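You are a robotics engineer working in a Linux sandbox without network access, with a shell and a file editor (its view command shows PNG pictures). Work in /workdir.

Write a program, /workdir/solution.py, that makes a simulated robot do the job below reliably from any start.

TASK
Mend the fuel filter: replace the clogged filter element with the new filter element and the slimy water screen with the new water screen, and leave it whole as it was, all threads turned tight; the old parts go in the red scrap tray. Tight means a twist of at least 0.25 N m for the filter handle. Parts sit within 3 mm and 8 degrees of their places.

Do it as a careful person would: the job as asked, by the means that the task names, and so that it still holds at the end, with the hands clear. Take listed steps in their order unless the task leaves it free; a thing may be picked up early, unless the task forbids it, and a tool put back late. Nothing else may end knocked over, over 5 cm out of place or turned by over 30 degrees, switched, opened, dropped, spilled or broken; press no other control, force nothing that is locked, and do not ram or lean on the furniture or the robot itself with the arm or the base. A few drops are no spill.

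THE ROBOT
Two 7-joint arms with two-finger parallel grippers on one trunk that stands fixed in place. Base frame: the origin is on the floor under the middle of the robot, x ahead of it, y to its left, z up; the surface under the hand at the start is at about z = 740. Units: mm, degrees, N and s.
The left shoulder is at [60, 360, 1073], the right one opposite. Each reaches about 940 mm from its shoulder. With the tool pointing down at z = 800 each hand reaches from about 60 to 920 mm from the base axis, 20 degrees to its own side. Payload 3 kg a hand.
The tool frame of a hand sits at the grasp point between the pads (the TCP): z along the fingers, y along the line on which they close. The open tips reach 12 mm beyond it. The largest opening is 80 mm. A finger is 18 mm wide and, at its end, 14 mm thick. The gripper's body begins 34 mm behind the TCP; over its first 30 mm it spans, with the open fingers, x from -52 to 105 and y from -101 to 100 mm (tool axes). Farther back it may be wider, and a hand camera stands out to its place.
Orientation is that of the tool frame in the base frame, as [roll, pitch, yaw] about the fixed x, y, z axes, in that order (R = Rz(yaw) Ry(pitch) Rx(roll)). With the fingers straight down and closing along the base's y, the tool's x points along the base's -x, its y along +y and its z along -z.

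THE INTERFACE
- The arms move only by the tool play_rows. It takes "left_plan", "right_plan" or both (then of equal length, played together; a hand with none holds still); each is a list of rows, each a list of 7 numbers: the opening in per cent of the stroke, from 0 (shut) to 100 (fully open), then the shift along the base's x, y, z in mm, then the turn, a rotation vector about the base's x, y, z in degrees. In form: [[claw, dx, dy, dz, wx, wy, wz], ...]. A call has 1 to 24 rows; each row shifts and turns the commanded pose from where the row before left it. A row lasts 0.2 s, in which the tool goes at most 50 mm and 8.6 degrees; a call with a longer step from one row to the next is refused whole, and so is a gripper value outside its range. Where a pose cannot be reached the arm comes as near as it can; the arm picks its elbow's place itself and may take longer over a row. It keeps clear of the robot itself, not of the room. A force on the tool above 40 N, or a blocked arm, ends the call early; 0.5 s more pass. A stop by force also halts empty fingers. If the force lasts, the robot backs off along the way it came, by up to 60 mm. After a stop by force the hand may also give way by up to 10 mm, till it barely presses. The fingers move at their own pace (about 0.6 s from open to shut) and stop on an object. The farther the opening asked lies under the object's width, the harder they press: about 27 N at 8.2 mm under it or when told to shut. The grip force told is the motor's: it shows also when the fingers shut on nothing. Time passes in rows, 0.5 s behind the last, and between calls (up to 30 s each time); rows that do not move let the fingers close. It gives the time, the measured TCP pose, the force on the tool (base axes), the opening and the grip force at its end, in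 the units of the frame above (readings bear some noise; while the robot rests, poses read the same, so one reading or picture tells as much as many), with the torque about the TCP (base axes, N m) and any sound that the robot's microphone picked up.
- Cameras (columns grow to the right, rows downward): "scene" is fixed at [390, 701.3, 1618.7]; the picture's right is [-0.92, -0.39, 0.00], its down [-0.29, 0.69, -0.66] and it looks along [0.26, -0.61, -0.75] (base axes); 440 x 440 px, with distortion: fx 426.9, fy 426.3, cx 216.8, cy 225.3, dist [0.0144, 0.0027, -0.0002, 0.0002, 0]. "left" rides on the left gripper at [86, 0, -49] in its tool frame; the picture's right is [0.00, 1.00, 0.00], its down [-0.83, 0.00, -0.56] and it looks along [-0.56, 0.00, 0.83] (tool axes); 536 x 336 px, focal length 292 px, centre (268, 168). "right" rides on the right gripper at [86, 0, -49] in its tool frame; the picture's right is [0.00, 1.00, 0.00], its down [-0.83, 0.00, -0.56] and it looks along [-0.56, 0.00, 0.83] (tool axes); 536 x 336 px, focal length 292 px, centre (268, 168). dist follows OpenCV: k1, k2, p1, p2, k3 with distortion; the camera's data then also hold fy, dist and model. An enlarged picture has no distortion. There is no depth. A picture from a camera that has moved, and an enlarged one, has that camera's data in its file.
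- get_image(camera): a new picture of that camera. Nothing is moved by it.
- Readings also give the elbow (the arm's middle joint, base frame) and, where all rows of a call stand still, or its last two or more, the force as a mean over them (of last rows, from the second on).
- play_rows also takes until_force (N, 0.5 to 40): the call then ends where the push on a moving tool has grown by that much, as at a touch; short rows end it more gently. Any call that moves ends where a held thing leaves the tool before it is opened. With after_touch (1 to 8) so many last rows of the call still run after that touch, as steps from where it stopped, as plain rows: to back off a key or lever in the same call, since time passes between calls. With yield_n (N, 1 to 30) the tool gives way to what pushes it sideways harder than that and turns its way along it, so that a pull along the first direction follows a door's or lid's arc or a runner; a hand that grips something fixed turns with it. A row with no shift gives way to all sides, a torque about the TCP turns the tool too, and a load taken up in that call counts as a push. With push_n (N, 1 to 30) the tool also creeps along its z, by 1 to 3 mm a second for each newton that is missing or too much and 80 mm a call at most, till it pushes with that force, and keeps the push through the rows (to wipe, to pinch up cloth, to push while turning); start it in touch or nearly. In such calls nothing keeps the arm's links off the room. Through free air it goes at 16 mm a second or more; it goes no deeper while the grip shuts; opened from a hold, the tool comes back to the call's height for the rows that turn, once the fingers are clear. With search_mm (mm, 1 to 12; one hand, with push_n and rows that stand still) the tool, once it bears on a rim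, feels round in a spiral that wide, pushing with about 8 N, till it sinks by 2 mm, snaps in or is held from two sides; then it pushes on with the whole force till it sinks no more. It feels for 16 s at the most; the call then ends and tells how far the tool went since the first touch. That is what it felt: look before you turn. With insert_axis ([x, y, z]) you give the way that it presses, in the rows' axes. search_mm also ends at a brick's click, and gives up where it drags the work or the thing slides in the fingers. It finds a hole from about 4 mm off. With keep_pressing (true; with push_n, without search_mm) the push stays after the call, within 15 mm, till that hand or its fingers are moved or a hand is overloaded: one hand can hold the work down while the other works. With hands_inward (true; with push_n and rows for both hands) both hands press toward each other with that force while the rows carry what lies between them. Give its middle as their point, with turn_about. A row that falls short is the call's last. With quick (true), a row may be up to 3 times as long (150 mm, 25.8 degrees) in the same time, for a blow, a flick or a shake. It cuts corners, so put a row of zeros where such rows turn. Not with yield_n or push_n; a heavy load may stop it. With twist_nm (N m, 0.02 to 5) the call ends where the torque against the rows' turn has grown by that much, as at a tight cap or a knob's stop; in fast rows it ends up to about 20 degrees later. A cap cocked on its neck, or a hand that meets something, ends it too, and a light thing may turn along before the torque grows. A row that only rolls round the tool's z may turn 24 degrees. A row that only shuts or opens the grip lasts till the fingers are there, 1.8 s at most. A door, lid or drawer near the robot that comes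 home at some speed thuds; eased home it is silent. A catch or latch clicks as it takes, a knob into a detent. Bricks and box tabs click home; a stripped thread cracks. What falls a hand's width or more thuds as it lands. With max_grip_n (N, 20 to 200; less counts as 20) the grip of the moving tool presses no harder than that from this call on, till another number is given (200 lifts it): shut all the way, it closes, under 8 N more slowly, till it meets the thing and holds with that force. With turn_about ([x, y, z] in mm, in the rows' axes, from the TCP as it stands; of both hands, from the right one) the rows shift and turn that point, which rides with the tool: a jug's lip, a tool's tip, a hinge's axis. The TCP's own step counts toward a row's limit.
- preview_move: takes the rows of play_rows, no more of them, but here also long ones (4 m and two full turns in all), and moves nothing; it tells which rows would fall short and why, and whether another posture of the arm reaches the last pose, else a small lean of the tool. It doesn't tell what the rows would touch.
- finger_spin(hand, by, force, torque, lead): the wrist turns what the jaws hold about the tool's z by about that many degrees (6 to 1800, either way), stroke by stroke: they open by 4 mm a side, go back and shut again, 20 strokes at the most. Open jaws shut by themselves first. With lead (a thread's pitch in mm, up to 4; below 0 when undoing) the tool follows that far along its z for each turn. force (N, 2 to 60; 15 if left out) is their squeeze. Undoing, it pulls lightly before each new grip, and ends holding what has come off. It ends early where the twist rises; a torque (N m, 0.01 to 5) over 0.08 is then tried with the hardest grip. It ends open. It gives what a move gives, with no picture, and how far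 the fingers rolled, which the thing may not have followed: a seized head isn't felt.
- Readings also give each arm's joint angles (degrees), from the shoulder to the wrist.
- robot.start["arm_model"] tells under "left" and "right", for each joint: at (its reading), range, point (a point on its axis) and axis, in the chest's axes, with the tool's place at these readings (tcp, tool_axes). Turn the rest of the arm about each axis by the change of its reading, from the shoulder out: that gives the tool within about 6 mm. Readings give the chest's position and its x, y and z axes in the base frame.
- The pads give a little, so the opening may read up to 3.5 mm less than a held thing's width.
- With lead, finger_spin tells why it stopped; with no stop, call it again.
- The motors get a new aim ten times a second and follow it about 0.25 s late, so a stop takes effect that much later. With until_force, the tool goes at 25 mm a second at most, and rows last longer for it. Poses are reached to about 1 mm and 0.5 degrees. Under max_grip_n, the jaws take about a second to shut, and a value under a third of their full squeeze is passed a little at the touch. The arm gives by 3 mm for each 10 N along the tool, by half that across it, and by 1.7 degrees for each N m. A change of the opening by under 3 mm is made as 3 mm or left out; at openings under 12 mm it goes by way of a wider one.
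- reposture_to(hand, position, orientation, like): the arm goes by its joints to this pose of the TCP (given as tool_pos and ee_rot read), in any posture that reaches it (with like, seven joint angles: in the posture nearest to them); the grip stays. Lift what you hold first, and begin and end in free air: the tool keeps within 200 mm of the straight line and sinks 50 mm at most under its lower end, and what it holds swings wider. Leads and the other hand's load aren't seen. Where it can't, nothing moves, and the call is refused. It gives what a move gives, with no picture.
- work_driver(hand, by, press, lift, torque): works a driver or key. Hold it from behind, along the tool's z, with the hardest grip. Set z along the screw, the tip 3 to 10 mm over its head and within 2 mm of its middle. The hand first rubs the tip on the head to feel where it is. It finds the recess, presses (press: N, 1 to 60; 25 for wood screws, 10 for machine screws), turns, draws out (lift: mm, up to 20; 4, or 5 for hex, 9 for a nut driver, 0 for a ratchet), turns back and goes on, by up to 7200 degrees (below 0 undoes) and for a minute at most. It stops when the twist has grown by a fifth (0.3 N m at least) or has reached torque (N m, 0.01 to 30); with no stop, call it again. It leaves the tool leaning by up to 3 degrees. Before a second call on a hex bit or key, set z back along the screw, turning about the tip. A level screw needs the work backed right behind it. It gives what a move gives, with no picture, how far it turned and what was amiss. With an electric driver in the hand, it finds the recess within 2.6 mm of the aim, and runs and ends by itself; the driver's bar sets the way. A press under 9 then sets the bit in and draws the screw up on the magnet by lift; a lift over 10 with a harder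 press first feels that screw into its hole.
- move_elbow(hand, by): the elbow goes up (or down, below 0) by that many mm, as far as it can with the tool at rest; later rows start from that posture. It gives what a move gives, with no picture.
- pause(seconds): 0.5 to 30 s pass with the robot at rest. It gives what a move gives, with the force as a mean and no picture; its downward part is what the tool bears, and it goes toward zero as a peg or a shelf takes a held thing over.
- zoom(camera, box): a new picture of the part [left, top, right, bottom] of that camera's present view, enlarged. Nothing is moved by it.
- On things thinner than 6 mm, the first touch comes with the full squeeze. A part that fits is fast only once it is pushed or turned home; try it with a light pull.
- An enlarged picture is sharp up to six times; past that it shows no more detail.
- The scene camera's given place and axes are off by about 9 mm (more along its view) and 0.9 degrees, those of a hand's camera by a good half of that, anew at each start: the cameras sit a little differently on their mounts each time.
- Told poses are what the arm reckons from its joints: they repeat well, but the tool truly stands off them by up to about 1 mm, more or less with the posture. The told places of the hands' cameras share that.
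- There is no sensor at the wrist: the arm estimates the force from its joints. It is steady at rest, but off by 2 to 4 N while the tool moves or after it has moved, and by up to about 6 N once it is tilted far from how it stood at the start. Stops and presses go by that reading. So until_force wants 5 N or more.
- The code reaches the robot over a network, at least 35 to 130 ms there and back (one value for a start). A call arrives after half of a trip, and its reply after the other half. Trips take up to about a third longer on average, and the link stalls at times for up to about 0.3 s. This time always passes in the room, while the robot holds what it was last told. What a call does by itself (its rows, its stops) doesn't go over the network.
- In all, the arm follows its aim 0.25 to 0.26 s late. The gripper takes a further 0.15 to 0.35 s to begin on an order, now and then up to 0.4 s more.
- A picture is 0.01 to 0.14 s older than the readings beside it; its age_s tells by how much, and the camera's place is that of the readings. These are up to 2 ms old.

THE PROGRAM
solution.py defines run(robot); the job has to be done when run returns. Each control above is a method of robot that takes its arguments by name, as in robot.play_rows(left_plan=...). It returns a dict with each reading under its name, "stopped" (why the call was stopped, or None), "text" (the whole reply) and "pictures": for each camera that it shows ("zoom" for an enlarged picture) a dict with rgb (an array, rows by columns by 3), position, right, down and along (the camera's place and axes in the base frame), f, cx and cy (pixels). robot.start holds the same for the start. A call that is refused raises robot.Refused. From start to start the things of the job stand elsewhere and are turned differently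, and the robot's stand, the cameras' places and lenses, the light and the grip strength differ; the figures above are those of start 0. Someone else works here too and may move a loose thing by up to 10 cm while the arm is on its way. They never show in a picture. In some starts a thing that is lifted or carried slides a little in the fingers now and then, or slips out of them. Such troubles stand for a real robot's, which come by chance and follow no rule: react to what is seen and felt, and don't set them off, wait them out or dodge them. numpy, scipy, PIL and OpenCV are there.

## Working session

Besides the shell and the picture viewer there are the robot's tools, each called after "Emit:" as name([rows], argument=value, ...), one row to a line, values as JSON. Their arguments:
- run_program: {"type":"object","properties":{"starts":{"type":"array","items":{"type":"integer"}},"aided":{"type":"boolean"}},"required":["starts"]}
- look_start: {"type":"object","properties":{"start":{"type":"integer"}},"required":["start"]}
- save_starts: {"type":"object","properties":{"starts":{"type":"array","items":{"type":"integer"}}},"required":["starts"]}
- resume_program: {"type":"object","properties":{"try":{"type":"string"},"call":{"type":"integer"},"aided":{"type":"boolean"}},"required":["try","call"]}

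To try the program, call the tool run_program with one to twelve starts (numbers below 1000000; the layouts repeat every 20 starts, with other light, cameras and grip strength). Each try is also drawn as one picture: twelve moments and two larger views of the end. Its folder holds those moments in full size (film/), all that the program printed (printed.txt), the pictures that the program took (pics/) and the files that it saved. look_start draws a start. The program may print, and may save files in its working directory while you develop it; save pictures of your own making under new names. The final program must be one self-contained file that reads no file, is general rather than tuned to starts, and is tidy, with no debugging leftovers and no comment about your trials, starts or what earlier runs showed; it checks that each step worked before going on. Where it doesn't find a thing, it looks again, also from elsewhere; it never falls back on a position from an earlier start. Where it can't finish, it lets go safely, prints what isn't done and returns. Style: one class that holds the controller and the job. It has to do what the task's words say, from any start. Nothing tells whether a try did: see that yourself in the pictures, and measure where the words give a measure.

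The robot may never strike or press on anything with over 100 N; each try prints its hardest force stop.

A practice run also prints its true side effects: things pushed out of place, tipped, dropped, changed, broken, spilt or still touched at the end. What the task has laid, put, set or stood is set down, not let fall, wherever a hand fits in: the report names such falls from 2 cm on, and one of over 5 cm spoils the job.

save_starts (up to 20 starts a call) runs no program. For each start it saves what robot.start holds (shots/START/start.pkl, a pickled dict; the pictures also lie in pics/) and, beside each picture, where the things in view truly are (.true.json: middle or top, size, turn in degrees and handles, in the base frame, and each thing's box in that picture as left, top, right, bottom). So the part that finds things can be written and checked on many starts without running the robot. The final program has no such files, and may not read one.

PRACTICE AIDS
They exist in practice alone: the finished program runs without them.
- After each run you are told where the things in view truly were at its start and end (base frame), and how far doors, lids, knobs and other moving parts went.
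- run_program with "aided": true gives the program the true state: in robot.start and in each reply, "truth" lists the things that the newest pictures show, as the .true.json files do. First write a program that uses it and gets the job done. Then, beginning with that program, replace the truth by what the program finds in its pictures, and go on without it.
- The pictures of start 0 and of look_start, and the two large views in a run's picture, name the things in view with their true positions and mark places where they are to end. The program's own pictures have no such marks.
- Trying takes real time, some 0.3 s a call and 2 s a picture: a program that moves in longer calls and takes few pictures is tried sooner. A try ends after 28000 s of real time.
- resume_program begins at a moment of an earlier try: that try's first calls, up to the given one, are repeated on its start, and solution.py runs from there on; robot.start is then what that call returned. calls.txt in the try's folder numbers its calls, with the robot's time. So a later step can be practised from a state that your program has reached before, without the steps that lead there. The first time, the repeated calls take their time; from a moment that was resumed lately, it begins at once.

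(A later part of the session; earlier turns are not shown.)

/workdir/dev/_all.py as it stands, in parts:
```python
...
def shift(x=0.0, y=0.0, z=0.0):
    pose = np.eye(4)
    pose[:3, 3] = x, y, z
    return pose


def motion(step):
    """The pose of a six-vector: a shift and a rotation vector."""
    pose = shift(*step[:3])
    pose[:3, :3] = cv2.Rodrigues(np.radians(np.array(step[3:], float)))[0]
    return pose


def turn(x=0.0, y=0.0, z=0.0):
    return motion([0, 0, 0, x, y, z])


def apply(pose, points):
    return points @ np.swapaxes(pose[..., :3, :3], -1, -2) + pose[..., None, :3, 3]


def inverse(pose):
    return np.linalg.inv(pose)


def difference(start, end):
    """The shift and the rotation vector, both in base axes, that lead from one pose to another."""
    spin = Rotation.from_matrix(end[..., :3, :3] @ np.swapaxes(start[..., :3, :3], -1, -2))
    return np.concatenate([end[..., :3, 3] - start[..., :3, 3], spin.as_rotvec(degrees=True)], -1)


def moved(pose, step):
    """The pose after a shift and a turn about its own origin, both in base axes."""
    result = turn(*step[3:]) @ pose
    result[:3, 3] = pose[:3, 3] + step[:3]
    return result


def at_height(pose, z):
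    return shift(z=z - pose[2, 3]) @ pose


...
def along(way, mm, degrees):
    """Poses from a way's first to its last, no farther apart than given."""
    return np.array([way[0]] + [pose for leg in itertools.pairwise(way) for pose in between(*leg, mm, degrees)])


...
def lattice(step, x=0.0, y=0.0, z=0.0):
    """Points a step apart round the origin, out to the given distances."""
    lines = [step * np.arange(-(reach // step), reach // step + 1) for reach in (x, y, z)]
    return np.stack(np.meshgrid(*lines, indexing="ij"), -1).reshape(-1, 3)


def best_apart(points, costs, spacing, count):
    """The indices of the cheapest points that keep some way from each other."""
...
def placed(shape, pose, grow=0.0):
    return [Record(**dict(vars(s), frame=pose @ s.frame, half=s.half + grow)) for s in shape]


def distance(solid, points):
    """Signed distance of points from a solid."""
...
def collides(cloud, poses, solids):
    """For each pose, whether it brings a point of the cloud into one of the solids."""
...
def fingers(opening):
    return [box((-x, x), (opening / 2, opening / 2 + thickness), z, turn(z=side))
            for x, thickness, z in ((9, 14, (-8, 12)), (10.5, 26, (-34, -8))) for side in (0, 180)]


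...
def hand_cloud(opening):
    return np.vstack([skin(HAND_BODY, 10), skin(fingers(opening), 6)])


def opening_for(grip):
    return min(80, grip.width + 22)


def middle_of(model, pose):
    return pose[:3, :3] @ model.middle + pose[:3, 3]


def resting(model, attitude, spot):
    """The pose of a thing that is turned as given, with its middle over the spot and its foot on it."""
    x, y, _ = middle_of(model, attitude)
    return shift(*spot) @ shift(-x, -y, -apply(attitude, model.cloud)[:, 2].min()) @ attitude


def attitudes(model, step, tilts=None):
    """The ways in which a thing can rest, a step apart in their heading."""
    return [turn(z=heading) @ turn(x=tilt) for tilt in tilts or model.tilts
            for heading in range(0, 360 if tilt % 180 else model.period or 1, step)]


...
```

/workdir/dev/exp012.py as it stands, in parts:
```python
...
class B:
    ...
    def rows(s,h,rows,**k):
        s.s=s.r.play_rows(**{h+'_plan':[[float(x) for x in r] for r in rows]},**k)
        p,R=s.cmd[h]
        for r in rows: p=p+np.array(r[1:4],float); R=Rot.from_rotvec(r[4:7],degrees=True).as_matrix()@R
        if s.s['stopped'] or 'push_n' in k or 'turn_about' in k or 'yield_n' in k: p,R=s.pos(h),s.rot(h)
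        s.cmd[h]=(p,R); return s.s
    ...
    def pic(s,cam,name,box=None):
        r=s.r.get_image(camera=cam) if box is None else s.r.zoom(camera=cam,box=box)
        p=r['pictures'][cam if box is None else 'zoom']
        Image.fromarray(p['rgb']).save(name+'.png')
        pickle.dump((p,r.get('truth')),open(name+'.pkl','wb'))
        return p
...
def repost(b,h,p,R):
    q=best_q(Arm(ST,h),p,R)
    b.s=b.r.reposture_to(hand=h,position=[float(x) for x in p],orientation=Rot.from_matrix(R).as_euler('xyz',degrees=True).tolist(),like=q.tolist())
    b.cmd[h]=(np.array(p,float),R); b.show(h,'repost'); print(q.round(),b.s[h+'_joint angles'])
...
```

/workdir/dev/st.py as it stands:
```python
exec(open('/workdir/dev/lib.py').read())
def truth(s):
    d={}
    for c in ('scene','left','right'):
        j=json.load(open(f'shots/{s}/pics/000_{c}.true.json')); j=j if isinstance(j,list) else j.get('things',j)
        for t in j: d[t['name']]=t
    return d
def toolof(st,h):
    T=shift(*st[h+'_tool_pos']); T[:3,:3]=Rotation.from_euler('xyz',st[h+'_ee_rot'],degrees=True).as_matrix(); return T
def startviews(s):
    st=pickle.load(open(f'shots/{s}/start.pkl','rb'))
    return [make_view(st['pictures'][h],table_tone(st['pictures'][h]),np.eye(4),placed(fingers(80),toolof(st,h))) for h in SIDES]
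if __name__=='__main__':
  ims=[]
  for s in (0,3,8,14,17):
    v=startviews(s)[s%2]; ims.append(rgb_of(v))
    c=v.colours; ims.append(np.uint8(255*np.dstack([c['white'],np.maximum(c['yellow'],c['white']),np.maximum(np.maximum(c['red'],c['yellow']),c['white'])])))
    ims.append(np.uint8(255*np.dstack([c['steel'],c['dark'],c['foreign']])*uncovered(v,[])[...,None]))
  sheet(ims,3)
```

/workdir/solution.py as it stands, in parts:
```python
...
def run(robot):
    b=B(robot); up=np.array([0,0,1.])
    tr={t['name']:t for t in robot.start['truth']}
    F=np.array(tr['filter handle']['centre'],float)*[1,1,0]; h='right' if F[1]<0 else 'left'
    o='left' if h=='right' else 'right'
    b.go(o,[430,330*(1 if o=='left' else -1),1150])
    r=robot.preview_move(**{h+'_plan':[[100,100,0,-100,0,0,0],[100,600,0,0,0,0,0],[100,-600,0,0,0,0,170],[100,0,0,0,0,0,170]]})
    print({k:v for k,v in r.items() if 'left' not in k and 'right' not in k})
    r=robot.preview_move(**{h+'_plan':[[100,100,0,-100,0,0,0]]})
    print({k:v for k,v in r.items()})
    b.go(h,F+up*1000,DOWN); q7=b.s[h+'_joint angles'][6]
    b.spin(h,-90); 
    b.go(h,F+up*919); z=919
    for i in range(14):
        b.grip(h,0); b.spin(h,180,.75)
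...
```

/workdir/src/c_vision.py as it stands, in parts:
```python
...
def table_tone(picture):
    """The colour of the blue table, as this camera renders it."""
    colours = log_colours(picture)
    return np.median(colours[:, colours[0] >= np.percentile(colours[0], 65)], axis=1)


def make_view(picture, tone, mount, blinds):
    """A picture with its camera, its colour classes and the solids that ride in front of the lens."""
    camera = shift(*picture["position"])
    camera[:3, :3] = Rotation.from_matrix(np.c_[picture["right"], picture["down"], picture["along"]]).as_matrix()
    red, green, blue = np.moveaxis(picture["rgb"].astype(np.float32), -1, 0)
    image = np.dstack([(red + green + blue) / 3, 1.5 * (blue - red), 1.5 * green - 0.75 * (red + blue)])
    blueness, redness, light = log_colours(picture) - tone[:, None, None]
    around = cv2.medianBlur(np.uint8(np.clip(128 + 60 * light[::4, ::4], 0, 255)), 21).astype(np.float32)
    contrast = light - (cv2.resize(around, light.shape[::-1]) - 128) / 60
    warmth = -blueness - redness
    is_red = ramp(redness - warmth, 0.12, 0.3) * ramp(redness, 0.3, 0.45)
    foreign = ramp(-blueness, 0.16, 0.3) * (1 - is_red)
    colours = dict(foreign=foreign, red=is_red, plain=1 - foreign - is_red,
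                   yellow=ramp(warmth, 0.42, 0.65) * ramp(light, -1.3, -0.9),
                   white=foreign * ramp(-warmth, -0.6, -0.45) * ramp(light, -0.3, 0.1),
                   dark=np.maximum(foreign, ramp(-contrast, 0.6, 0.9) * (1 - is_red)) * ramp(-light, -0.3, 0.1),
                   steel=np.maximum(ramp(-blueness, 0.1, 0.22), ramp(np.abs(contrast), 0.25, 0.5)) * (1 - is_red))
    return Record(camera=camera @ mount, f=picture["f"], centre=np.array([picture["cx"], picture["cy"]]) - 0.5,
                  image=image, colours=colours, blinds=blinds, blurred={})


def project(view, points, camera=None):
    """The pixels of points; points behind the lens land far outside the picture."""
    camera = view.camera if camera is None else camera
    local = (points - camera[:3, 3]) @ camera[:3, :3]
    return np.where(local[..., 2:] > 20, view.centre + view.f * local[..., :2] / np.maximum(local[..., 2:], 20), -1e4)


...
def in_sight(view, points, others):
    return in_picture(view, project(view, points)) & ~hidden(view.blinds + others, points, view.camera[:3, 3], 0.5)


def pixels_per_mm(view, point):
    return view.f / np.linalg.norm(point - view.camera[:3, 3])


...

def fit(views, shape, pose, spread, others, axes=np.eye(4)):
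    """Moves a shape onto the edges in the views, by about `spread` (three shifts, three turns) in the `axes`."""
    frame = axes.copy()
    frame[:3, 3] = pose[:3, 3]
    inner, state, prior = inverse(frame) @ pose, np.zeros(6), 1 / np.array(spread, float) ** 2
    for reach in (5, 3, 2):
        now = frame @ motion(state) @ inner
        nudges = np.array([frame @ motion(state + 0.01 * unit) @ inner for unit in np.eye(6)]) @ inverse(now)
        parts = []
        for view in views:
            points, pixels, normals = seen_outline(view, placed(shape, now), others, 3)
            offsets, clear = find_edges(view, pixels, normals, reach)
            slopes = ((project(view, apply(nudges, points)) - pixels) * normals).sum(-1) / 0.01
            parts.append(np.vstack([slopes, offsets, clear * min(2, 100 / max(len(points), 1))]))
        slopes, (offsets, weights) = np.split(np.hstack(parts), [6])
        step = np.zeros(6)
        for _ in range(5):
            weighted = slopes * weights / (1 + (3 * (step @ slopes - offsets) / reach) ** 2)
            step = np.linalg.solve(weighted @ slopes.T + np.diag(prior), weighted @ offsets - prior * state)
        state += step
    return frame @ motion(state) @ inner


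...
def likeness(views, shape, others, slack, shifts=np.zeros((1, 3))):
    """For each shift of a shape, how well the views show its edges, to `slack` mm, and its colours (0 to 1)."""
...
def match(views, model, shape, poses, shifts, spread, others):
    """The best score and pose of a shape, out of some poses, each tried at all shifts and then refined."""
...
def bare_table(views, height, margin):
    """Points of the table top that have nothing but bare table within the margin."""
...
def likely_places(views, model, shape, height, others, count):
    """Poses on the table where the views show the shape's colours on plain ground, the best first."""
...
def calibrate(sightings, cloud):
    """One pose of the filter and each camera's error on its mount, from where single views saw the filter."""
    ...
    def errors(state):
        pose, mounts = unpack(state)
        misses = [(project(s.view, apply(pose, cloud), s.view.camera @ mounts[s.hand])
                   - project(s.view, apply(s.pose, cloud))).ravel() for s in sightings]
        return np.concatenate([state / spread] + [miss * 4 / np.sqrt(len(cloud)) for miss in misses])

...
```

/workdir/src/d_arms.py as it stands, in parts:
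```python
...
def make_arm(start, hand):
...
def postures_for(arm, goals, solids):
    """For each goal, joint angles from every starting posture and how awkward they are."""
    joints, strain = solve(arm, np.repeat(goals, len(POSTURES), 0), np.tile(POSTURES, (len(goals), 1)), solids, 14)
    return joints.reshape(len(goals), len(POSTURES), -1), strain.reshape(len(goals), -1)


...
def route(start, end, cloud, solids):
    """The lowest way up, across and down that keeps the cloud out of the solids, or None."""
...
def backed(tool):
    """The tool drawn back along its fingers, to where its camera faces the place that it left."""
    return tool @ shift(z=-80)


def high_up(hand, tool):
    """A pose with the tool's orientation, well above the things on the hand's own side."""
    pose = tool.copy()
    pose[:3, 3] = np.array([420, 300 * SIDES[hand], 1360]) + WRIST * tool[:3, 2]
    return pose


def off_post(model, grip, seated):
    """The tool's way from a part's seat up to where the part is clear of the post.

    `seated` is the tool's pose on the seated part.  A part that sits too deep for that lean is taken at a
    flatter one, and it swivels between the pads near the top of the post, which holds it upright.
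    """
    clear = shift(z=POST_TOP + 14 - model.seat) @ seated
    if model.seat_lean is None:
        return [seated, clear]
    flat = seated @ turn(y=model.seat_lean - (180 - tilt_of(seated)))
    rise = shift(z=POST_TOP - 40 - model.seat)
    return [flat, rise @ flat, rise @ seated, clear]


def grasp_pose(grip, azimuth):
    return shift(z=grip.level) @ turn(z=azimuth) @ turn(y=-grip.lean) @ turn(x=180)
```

```bash
cd /workdir && python - <<'E'
s=open('src/d_arms.py').read()
s=s.replace("def off_post(model, grip, seated):","def off_post(model, seated):")
open('src/d_arms.py','w').write(s)
s=open('src/c_vision.py').read()
s=s.replace('''def fit(views, shape, pose, spread, others, axes=np.eye(4)):
    """Moves a shape onto the edges in the views, by about `spread` (three shifts, three turns) in the `axes`."""
    frame = axes.copy()
    frame[:3, 3] = pose[:3, 3]
    inner, state, prior = inverse(frame) @ pose, np.zeros(6), 1 / np.array(spread, float) ** 2
    for reach in (5, 3, 2):
        now = frame @ motion(state) @ inner
        nudges = np.array([frame @ motion(state + 0.01 * unit) @ inner for unit in np.eye(6)]) @ inverse(now)
''','''def fit(views, shape, pose, spread, others):
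    """Moves a shape onto the edges in the views, by about `spread` (three shifts and three turns)."""
    state, prior = np.zeros(6), 1 / np.array(spread, float) ** 2
    for reach in (5, 3, 2):
        now = moved(pose, state)
        nudges = np.array([moved(pose, state + 0.01 * unit) for unit in np.eye(6)]) @ inverse(now)
''').replace("    return frame @ motion(state) @ inner\n","    return moved(pose, state)\n")
s=s.replace("def make_view(picture, tone, mount, blinds):","def make_view(hand, picture, tone, mount, blinds):").replace("return Record(camera=camera @ mount, f=picture[\"f\"], centre=np.array([picture[\"cx\"], picture[\"cy\"]]) - 0.5,\n                  image=image, colours=colours, blinds=blinds, blurred={})","return Record(hand=hand, camera=camera @ mount, centre=np.array([picture[\"cx\"], picture[\"cy\"]]) - 0.5,\n                  f=picture[\"f\"], image=image, colours=colours, blinds=blinds, blurred={})")
s=s.replace("s.view.camera @ mounts[s.hand]","s.view.camera @ mounts[s.view.hand]")
open('src/c_vision.py','w').write(s)
E
sed -i 's/make_view(st\[/make_view(h,st[/' dev/st.py
cat > src/e_job.py <<'E'
# ------------------------------------------------------------------------------------------------ job

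STACK = [OLD_SCREEN, OLD_ELEMENT, SPRING, COVER, HANDLE]
STEPS = [(HANDLE, ASIDE), (COVER, ASIDE), (SPRING, ASIDE), (OLD_ELEMENT, TRAY), (OLD_SCREEN, TRAY),
         (NEW_SCREEN, POST), (NEW_ELEMENT, POST), (SPRING, POST), (COVER, POST), (HANDLE, POST)]
DOWN = turn(y=180)
# Where the left hand looks from, as a step from its home; the right hand mirrors it.
LOOKOUTS = np.array([[0, 0, 0, 0, 0, 0], [-40, -80, 0, 0, 22, 0], [220, -100, -40, 0, 10, 0],
                     [200, 120, -40, 0, 0, -50], [100, -130, -40, 0, 0, 35]], float)
ON_TABLE = [8, 8, 0.1, 0.03, 0.03, 10]
ON_POST = [0.5, 0.5, 4, 0.3, 0.3, 10]
IN_HAND = [1.5, 0.5, 1.5, 0.15, 1.5, 0.5]
SURE = 0.25
TIGHT = 0.75
ATTEMPTS = 8


class FilterMender:
    """The controller of both arms and the job that they do.  A step that fails raises RuntimeError."""

    def __init__(self, robot):
        self.robot, self.state = robot, dict(robot.start)
        self.arms = {hand: make_arm(robot.start, hand) for hand in SIDES}
        self.tones = {hand: table_tone(robot.start["pictures"][hand]) for hand in SIDES}
        self.mounts = dict.fromkeys(SIDES, np.eye(4))
        self.openings = dict.fromkeys(SIDES, 80)
        self.poses, self.views, self.held = {}, [], None

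    # ------------------------------------------------------------------------------------------ moving

    def call(self, control, **arguments):
        try:
            reply = getattr(self.robot, control)(**arguments)
        except self.robot.Refused as refusal:
            raise RuntimeError(f"{control} was refused: {refusal}") from refusal
        self.state.update(reply)
        return reply

    def tool(self, hand):
        pose = shift(*self.state[f"{hand}_tool_pos"])
        pose[:3, :3] = Rotation.from_euler("xyz", self.state[f"{hand}_ee_rot"], degrees=True).as_matrix()
        return pose

    def width(self, hand):
        return self.state[f"{hand}_gripper_width"]

    def rows(self, hand, steps):
        return {f"{hand}_plan": [[self.openings[hand] / 0.8, *map(float, step)] for step in steps]}

    def play(self, hand, steps, **options):
        """Plays steps from the hand's present pose; True if they all ran."""
        for first in range(0, len(steps), 24):
            stopped = self.call("play_rows", **self.rows(hand, steps[first:first + 24]), **options)["stopped"]
            if self.held and self.held.hand == hand and self.width(hand) < self.held.grip.width - 6:
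                name, self.held = self.held.name, None
                raise RuntimeError(f"the {name} is not in the fingers")
            if stopped:
                return False
        return True

    def steps_to(self, hand, goal, mm, degrees):
        poses = along([self.tool(hand), goal], mm, degrees)
        return difference(poses[:-1], poses[1:])

    def move(self, hand, *way):
        """Goes through free air, coming to rest at every pose of the way."""
        for goal in way:
            if np.abs(difference(self.tool(hand), goal)).max() < 2:
                continue
            done = self.play(hand, self.steps_to(hand, goal, 30 if self.held else 45, 8))
            if not done or gap(self.tool(hand), goal) > 8:
                raise RuntimeError(f"the {hand} hand did not get through: {self.state['stopped']}")

    def settle(self, hand, goal):
        """Goes to a pose and trims the error that the arm is left with."""
        self.move(hand, goal)
        for _ in range(3):
            if np.abs(difference(self.tool(hand), goal)).max() > 0.4:
                self.play(hand, self.steps_to(hand, goal, 5, 2))

    def feel(self, hand, goal, force, mm):
        """Goes slowly toward a pose until something pushes back; returns how far short of it that leaves the tool."""
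        self.play(hand, self.steps_to(hand, goal, mm, 2), until_force=force)
        return gap(self.tool(hand), goal)

    def spin(self, hand, angle, on_thread, **options):
        """Rolls an upright tool about the post, rising or sinking with the thread if it turns the handle."""
        count = int(np.ceil(abs(angle) / (15 if on_thread else 22)))
        return self.play(hand, [np.array([0, 0, on_thread * PITCH / 360, 0, 0, 1]) * angle / count] * count, **options)

    def set_jaws(self, hand, opening):
        self.openings[hand] = opening
        self.play(hand, np.zeros((1, 6)))

    def pinch(self, hand, name, grip):
        """Closes on a part, no farther than the full squeeze needs, and checks its width."""
        self.set_jaws(hand, grip.width - 10)
        if abs(self.width(hand) - grip.width) > 4:
            self.set_jaws(hand, opening_for(grip))
            self.poses.pop(name, None)
            raise RuntimeError(f"the fingers missed the {name}")

    def reposture(self, hand, pose, joints):
        angles = Rotation.from_matrix(pose[:3, :3]).as_euler("xyz", degrees=True)
        self.call("reposture_to", hand=hand, position=pose[:3, 3].tolist(), orientation=angles.tolist(),
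                  like=[float(angle) for angle in joints])

    def reaches(self, hand, way):
        poses = np.array([self.tool(hand), *way])
        steps = [step for step in difference(poses[:-1], poses[1:]) if np.abs(step).max() > 0.5]
        return "fall short" not in self.call("preview_move", **self.rows(hand, steps))["text"]

    def go_home(self, hand):
        """Takes an empty hand up and back to where it overlooks the table."""
        tool, home = self.tool(hand), high_up(hand, DOWN)
        top = high_up(hand, tool)
        if tool[2, 3] < top[2, 3] - 50:
            way = route(tool, top, hand_cloud(80), self.obstacles(hand, None, 10))
            for goal in way or [at_height(tool, top[2, 3]), top]:
                if gap(self.tool(hand), goal) > 3:
                    self.play(hand, self.steps_to(hand, goal, 45, 8))
        if self.openings[hand] < 80:
            self.set_jaws(hand, 80)
        if np.abs(difference(self.tool(hand), home)).max() > 3:
            self.reposture(hand, home, self.robot.start[f"{hand}_joint angles"])

    # ------------------------------------------------------------------------------------------ seeing

    def solids(self, *but):
        return [solid for name, pose in self.poses.items() if name not in but
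                for solid in placed(MODELS[name].shape, pose)]

    def seat(self, name):
        return self.poses[FILTER] @ shift(z=MODELS[name].seat)

    def on_post(self, name):
        x, y, z = (inverse(self.poses[FILTER]) @ self.poses[name])[:3, 3]
        return name == FILTER or (np.hypot(x, y) < 8 and z > 30)

    def assembly(self):
        """The filter with the parts that are on it, as one shape, and the solids of all other things."""
        names = [name for name in self.poses if self.on_post(name)]
        shape = self.solids(*(name for name in self.poses if name not in names))
        return placed(shape, inverse(self.poses[FILTER])), self.solids(*names)

    def look(self, hand, part=None):
        """A view from a hand's camera, or of a part of its picture."""
        if part is None:
            picture = self.call("get_image", camera=hand)["pictures"][hand]
        else:
            picture = self.call("zoom", camera=hand, box=part)["pictures"]["zoom"]
        blinds = [solid for side in SIDES
                  for solid in placed(fingers(self.width(side)) + HAND_BODY * (side != hand), self.tool(side))]
        if self.held:
            blinds += placed(MODELS[self.held.name].shape, self.tool(self.held.hand) @ self.held.pose)
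        return make_view(hand, picture, self.tones[hand], self.mounts[hand], blinds)

    def look_round(self):
        self.views = [self.look(hand) for hand in SIDES]

    def look_from(self, lookout):
        for hand, side in SIDES.items():
            self.move(hand, moved(high_up(hand, DOWN), lookout * [1, side, 1, side, 1, side]))
        self.look_round()

    def enlarged(self, name, pose):
        """Views of the place of a thing, as much enlarged as is of use."""
        model, views = MODELS[name], []
        middle = middle_of(model, pose)
        for view in self.views:
            if in_sight(view, apply(pose, model.cloud), self.solids(name)).mean() < 0.15:
                continue
            frame = np.array(view.image.shape[1::-1])
            scale = min(1.9, 300 / model.size) / pixels_per_mm(view, middle)
            size = frame / min(scale, 6)
            corner = np.clip(project(view, middle) - size / 2, 0, frame - size)
            views.append(view if scale < 1.5 else self.look(view.hand, [round(c) for c in (*corner, *corner + size)]))
        return views

    def post_guess(self, name, pose):
        model = MODELS[name]
        centred = at_height(self.seat(name), pose[2, 3])
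        return [centred @ attitude for attitude in attitudes(model, 10, (0,))], lattice(3, z=9), ON_POST

    def guesses(self, name):
        """Where a thing may be, the likeliest first: poses, shifts to try on them and the play for a fit."""
        model, height = MODELS[name], self.poses[FILTER][2, 3]
        if name in self.poses and self.on_post(name):
            yield self.post_guess(name, self.poses[name])
        elif name in self.poses:
            yield [self.poses[name]], lattice(3, 9, 9), ON_TABLE
        if model.seat and all(abs(MODELS[other].seat or 0) < model.seat
                              for other in self.poses if other != name and self.on_post(other)):
            yield self.post_guess(name, self.seat(name))
        others = self.solids(name, *[TRAY] * bool(model.seat))
        for pose in likely_places(self.views, model, model.shape, height, others, 4):
            spot = np.r_[middle_of(model, pose)[:2], height]
            spot[2] += TRAY_FLOOR * (name != TRAY and self.in_tray(spot))
            yield ([resting(model, attitude, spot) for attitude in attitudes(model, 15)],
                   lattice(model.grain / 2, 1.5 * model.grain, 1.5 * model.grain), ON_TABLE)

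    def recognise(self, name, views, guess):
        """Notes a thing's pose if the views bear the guess out."""
        model = MODELS[name]
        score, pose = match(views, model, model.shape, *guess, self.solids(name)) if views else (0, None)
        if score >= SURE:
            self.poses[name] = pose
        return score >= SURE

    def spot_thing(self, name):
        return any(self.recognise(name, self.enlarged(name, guess[0][0]), guess) for guess in self.guesses(name))

    def find(self, name):
        """Looks for a thing from the hands' homes and then from elsewhere."""
        if self.spot_thing(name):
            return
        for lookout in LOOKOUTS[1:]:
            self.look_from(lookout)
            if found := self.spot_thing(name):
                break
        self.look_from(LOOKOUTS[0])
        if not found:
            raise RuntimeError(f"the {name} is nowhere to be seen")

    def survey(self, wanted):
        """Makes sure of the part that is wanted, and looks for whatever has left its place on the table."""
        self.look_round()
        for name in [name for name in self.poses if name != wanted and not self.on_post(name)]:
            if likeness(self.views, placed(MODELS[name].shape, self.poses[name]), self.solids(name), 3)[0] < SURE:
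                self.spot_thing(name)
        self.find(wanted)

    def sight_filter(self):
        """Finds the filter roughly, from above."""
        model = MODELS[FILTER]
        shape = model.shape + [solid for name in STACK[:-1] for solid in placed(MODELS[name].shape, shift(z=MODELS[name].seat))]
        for lookout in LOOKOUTS:
            self.look_from(lookout)
            for pose in likely_places(self.views, model, shape, TABLE_HEIGHT, [], 3):
                view = max(self.views, key=lambda v: in_sight(v, apply(pose, model.cloud), []).mean())
                score, pose = match([view], model, shape, [pose @ a for a in attitudes(model, 20)],
                                    lattice(6, 18, 18), ON_TABLE, [])
                if score >= 0.7 * SURE:
                    return shape, pose
        raise RuntimeError("the filter is nowhere to be seen")

    def measure_filter(self):
        """Views the filter from close by and from all sides, which also tells how the cameras sit on the hands."""
        model = MODELS[FILTER]
        shape, rough = self.sight_filter()
        sightings = []
        for hand, side in SIDES.items():
            for heading, lean, away in ((-80, 18, 255), (0, 12, 330), (0, 30, 230), (80, 18, 255)):
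                lens = shift(*middle_of(model, rough)) @ turn(y=-lean) @ turn(z=side * heading) @ DOWN @ turn(y=-34)
                self.play(hand, self.steps_to(hand, lens @ shift(z=-away) @ inverse(LENS), 45, 8))
                view = self.look(hand)
                score, pose = match([view], model, shape, [rough], lattice(4, 20, 20), [8, 8, 8, 1, 1, 3], [])
                if score >= SURE:
                    sightings.append(Record(view=view, pose=pose))
            self.go_home(hand)
        if min(sum(sighting.view.hand == hand for sighting in sightings) for hand in SIDES) < 2:
            raise RuntimeError("the filter could not be measured")
        self.poses[FILTER], self.mounts = calibrate(sightings, model.cloud[::8])
        self.poses.update({name: self.seat(name) for name in STACK})

    def sight_post(self, view):
        """The shift from where the filter is known to stand to where this hand, in this posture, sees it."""
        shape, others = self.assembly()
        pose = fit([view], shape, self.poses[FILTER], [2, 2, 0.1, 0.01, 0.01, 0.05], others)
        return shift(*(pose - self.poses[FILTER])[:2, 3])

    def sight_part(self, name, view):
        """Takes a close look at a part that ought to be right before the hand."""
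        pose = self.poses[name]
        guess = self.post_guess(name, pose) if self.on_post(name) else ([pose], lattice(3, 15, 15), ON_TABLE)
        if not self.recognise(name, [view], guess):
            del self.poses[name]
            raise RuntimeError(f"the {name} is not where it was expected")

    def sight_held(self, view):
        """Measures how the held part lies between the pads; True if that is about as it was thought."""
        held, model = self.held, MODELS[self.held.name]
        own = Record(**dict(vars(view), camera=inverse(self.tool(held.hand)) @ view.camera,
                            blinds=fingers(self.width(held.hand))))
        shape = placed(model.shape, held.pose)
        stayed = match([own], model, shape, [np.eye(4)], lattice(2, 2, 0, 2), IN_HAND, [])
        slid = match([own], model, shape, [turn(y=angle) for angle in range(-30, 31, 6)], lattice(3, 12, 0, 12),
                     IN_HAND, [])
        score, change = slid if slid[0] > 1.15 * stayed[0] else stayed
        if score >= 0.6 * SURE:
            held.pose = change @ held.pose
        return score < 0.6 * SURE or np.abs(difference(np.eye(4), change)).max() < 6

    def in_tray(self, point):
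        return TRAY in self.poses and (np.abs(apply(inverse(self.poses[TRAY]), point[None])) < [90, 60, 45]).all()

    def is_at(self, name, place):
        if name not in self.poses:
            return False
        pose = self.poses[name]
        if place == POST:
            return self.on_post(name) and gap(pose, self.seat(name)) < 2.8 + THREAD_LENGTH * (name == HANDLE)
        return self.in_tray(middle_of(MODELS[name], pose)) if place == TRAY else not self.on_post(name)

    # ---------------------------------------------------------------------------------------- planning

    def obstacles(self, hand, part, margin=0):
        """What a hand must not touch.  The filter and the part to be taken are known best and get the least room."""
        idle = next(side for side in SIDES if side != hand)
        solids = [box((0, 1500), (-900, 900), (0, self.poses[FILTER][2, 3] + 2 + margin))] if self.poses else []
        solids += placed(HAND_BODY, self.tool(idle), 25)
        for name, pose in self.poses.items():
            room = 0 if name == part or self.on_post(name) else {TRAY: 4, LEAFLET: 15}.get(name, 7)
            solids += placed(MODELS[name].shape, pose, room + margin)
        return solids

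    def spots(self, hand, name, place):
        """Points where a part can be stood, and their costs."""
        base = self.poses[FILTER]
        if place == POST:
            return self.seat(name)[None, :3, 3], np.zeros(1)
        if place == TRAY:
            inside = lattice(1, 2, 1) * [27, 24, 0] + [0, 0, TRAY_FLOOR]
            spots, others = apply(self.poses[TRAY], inside), self.solids(name, TRAY)
            costs, least = np.abs(inside[:, :2]) @ [-0.2, 0.3], 38
        else:
            lanes = [box((0, 280), (-70, 70), (0, 50), base @ turn(z=heading)) for heading in (-120, 120)]
            spots, others = bare_table(self.views, base[2, 3], 70), self.solids(name) + lanes
            costs, least = 0.05 * np.linalg.norm(spots[:, :2] - high_up(hand, DOWN)[:2, 3], axis=1), 50
        room = np.min([distance(solid, spots + [0, 0, 15]) for solid in others], 0)
        costs += 0.4 * np.maximum(120 - room, 0) + 0.12 * np.linalg.norm(spots - base[:3, 3], axis=1)
        chosen = best_apart(spots, np.where(room > least, costs, np.inf), 20 if place == TRAY else 60, 10)
        return spots[chosen], costs[chosen]

    def clear_and_in_reach(self, hand, grip, ways, solids):
        """For ways that begin with the open hand at a part: their postures there, and the strain of each."""
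        ways = np.array(ways)
        joints, strain = postures_for(self.arms[hand], ways[:, 0], solids)
        for poses in (ways[:, 0], ways[:, 0] @ shift(z=-35), backed(ways[:, 0])):
            open_ways = np.flatnonzero(np.isfinite(strain).any(1))
            if len(open_ways):
                strain[open_ways[collides(hand_cloud(opening_for(grip)), poses[open_ways], solids)]] = np.inf
        return joints, strain

    def set_downs(self, hand, name, grip, hold, place, spots):
        """Ways to stand a part that lies at `hold` in the tool's frame; each leads from the place upward."""
        model, ways, costs = MODELS[name], [], []
        tilts = {0} if place == POST or abs(grip.lean) < 90 else {-90, 90} if 90 in model.tilts else {-116, 116}
        for tilt, heading in itertools.product(tilts, ALL_ROUND):
            tool = resting(model, turn(z=heading) @ turn(*tilt * hold[1, :3]), (0, 0, 0)) @ inverse(hold)
            for spot, cost in zip(*spots) if tool[2, 2] < 0 else ():
                down = shift(*spot) @ tool
                ways.append(off_post(model, down) if place == POST else [down, shift(z=45) @ down])
                costs.append(cost)
        if not ways:
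            return []
        solids = self.obstacles(hand, None)
        strain = self.clear_and_in_reach(hand, grip, ways, solids)[1].min(1)
        return [Record(cost=cost + extra, way=way) for way, cost, extra in zip(ways, costs, strain) if extra < np.inf]

    def carries(self, hand, name, grip, hold, start, ends, place):
        """Routes from a pose to above each of some set-downs, the cheapest first."""
        cloud = np.vstack([hand_cloud(grip.width), apply(hold, MODELS[name].cloud)])
        solids = self.obstacles(hand, None, 8)
        for end in sorted(ends, key=lambda e: e.cost + turning_cost(start, e.way[-1])):
            above = stand_off(end.way[-1]) if place == POST else end.way[-1]
            if way := route(start, above, cloud, solids):
                yield Record(route=way, down=end.way[::-1], whole=way + end.way[::-1] + [backed(end.way[0])])

    def grasps(self, name, grips, place, spin):
        """All ways to take a part that are clear and in reach, and after which it can be stood; the cheapest first."""
        model, pose, options = MODELS[name], self.poses[name], []
        solids = {hand: self.obstacles(hand, name) for hand in SIDES}
        with self.without(name):
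            for hand in SIDES:
                spots = place and self.spots(hand, name, place)
                for rank, grip in enumerate(grips):
                    tools = [pose @ grasp_pose(grip, azimuth) for azimuth in grip.azimuths]
                    tools = [tool for tool in tools if abs(tool[2, 1]) < 0.13 and tool[2, 2] < -0.3]
                    if spin:
                        ways = [[moved(tool, np.array([0, 0, 0, 0, 0, spin * k / 4])) for k in range(5)] for tool in tools]
                    elif self.was_on_post:
                        ways = [off_post(model, tool) for tool in tools]
                    else:
                        ways = [[tool, shift(z=45) @ tool] for tool in tools]
        return options
E
```

```text
(no output)
```

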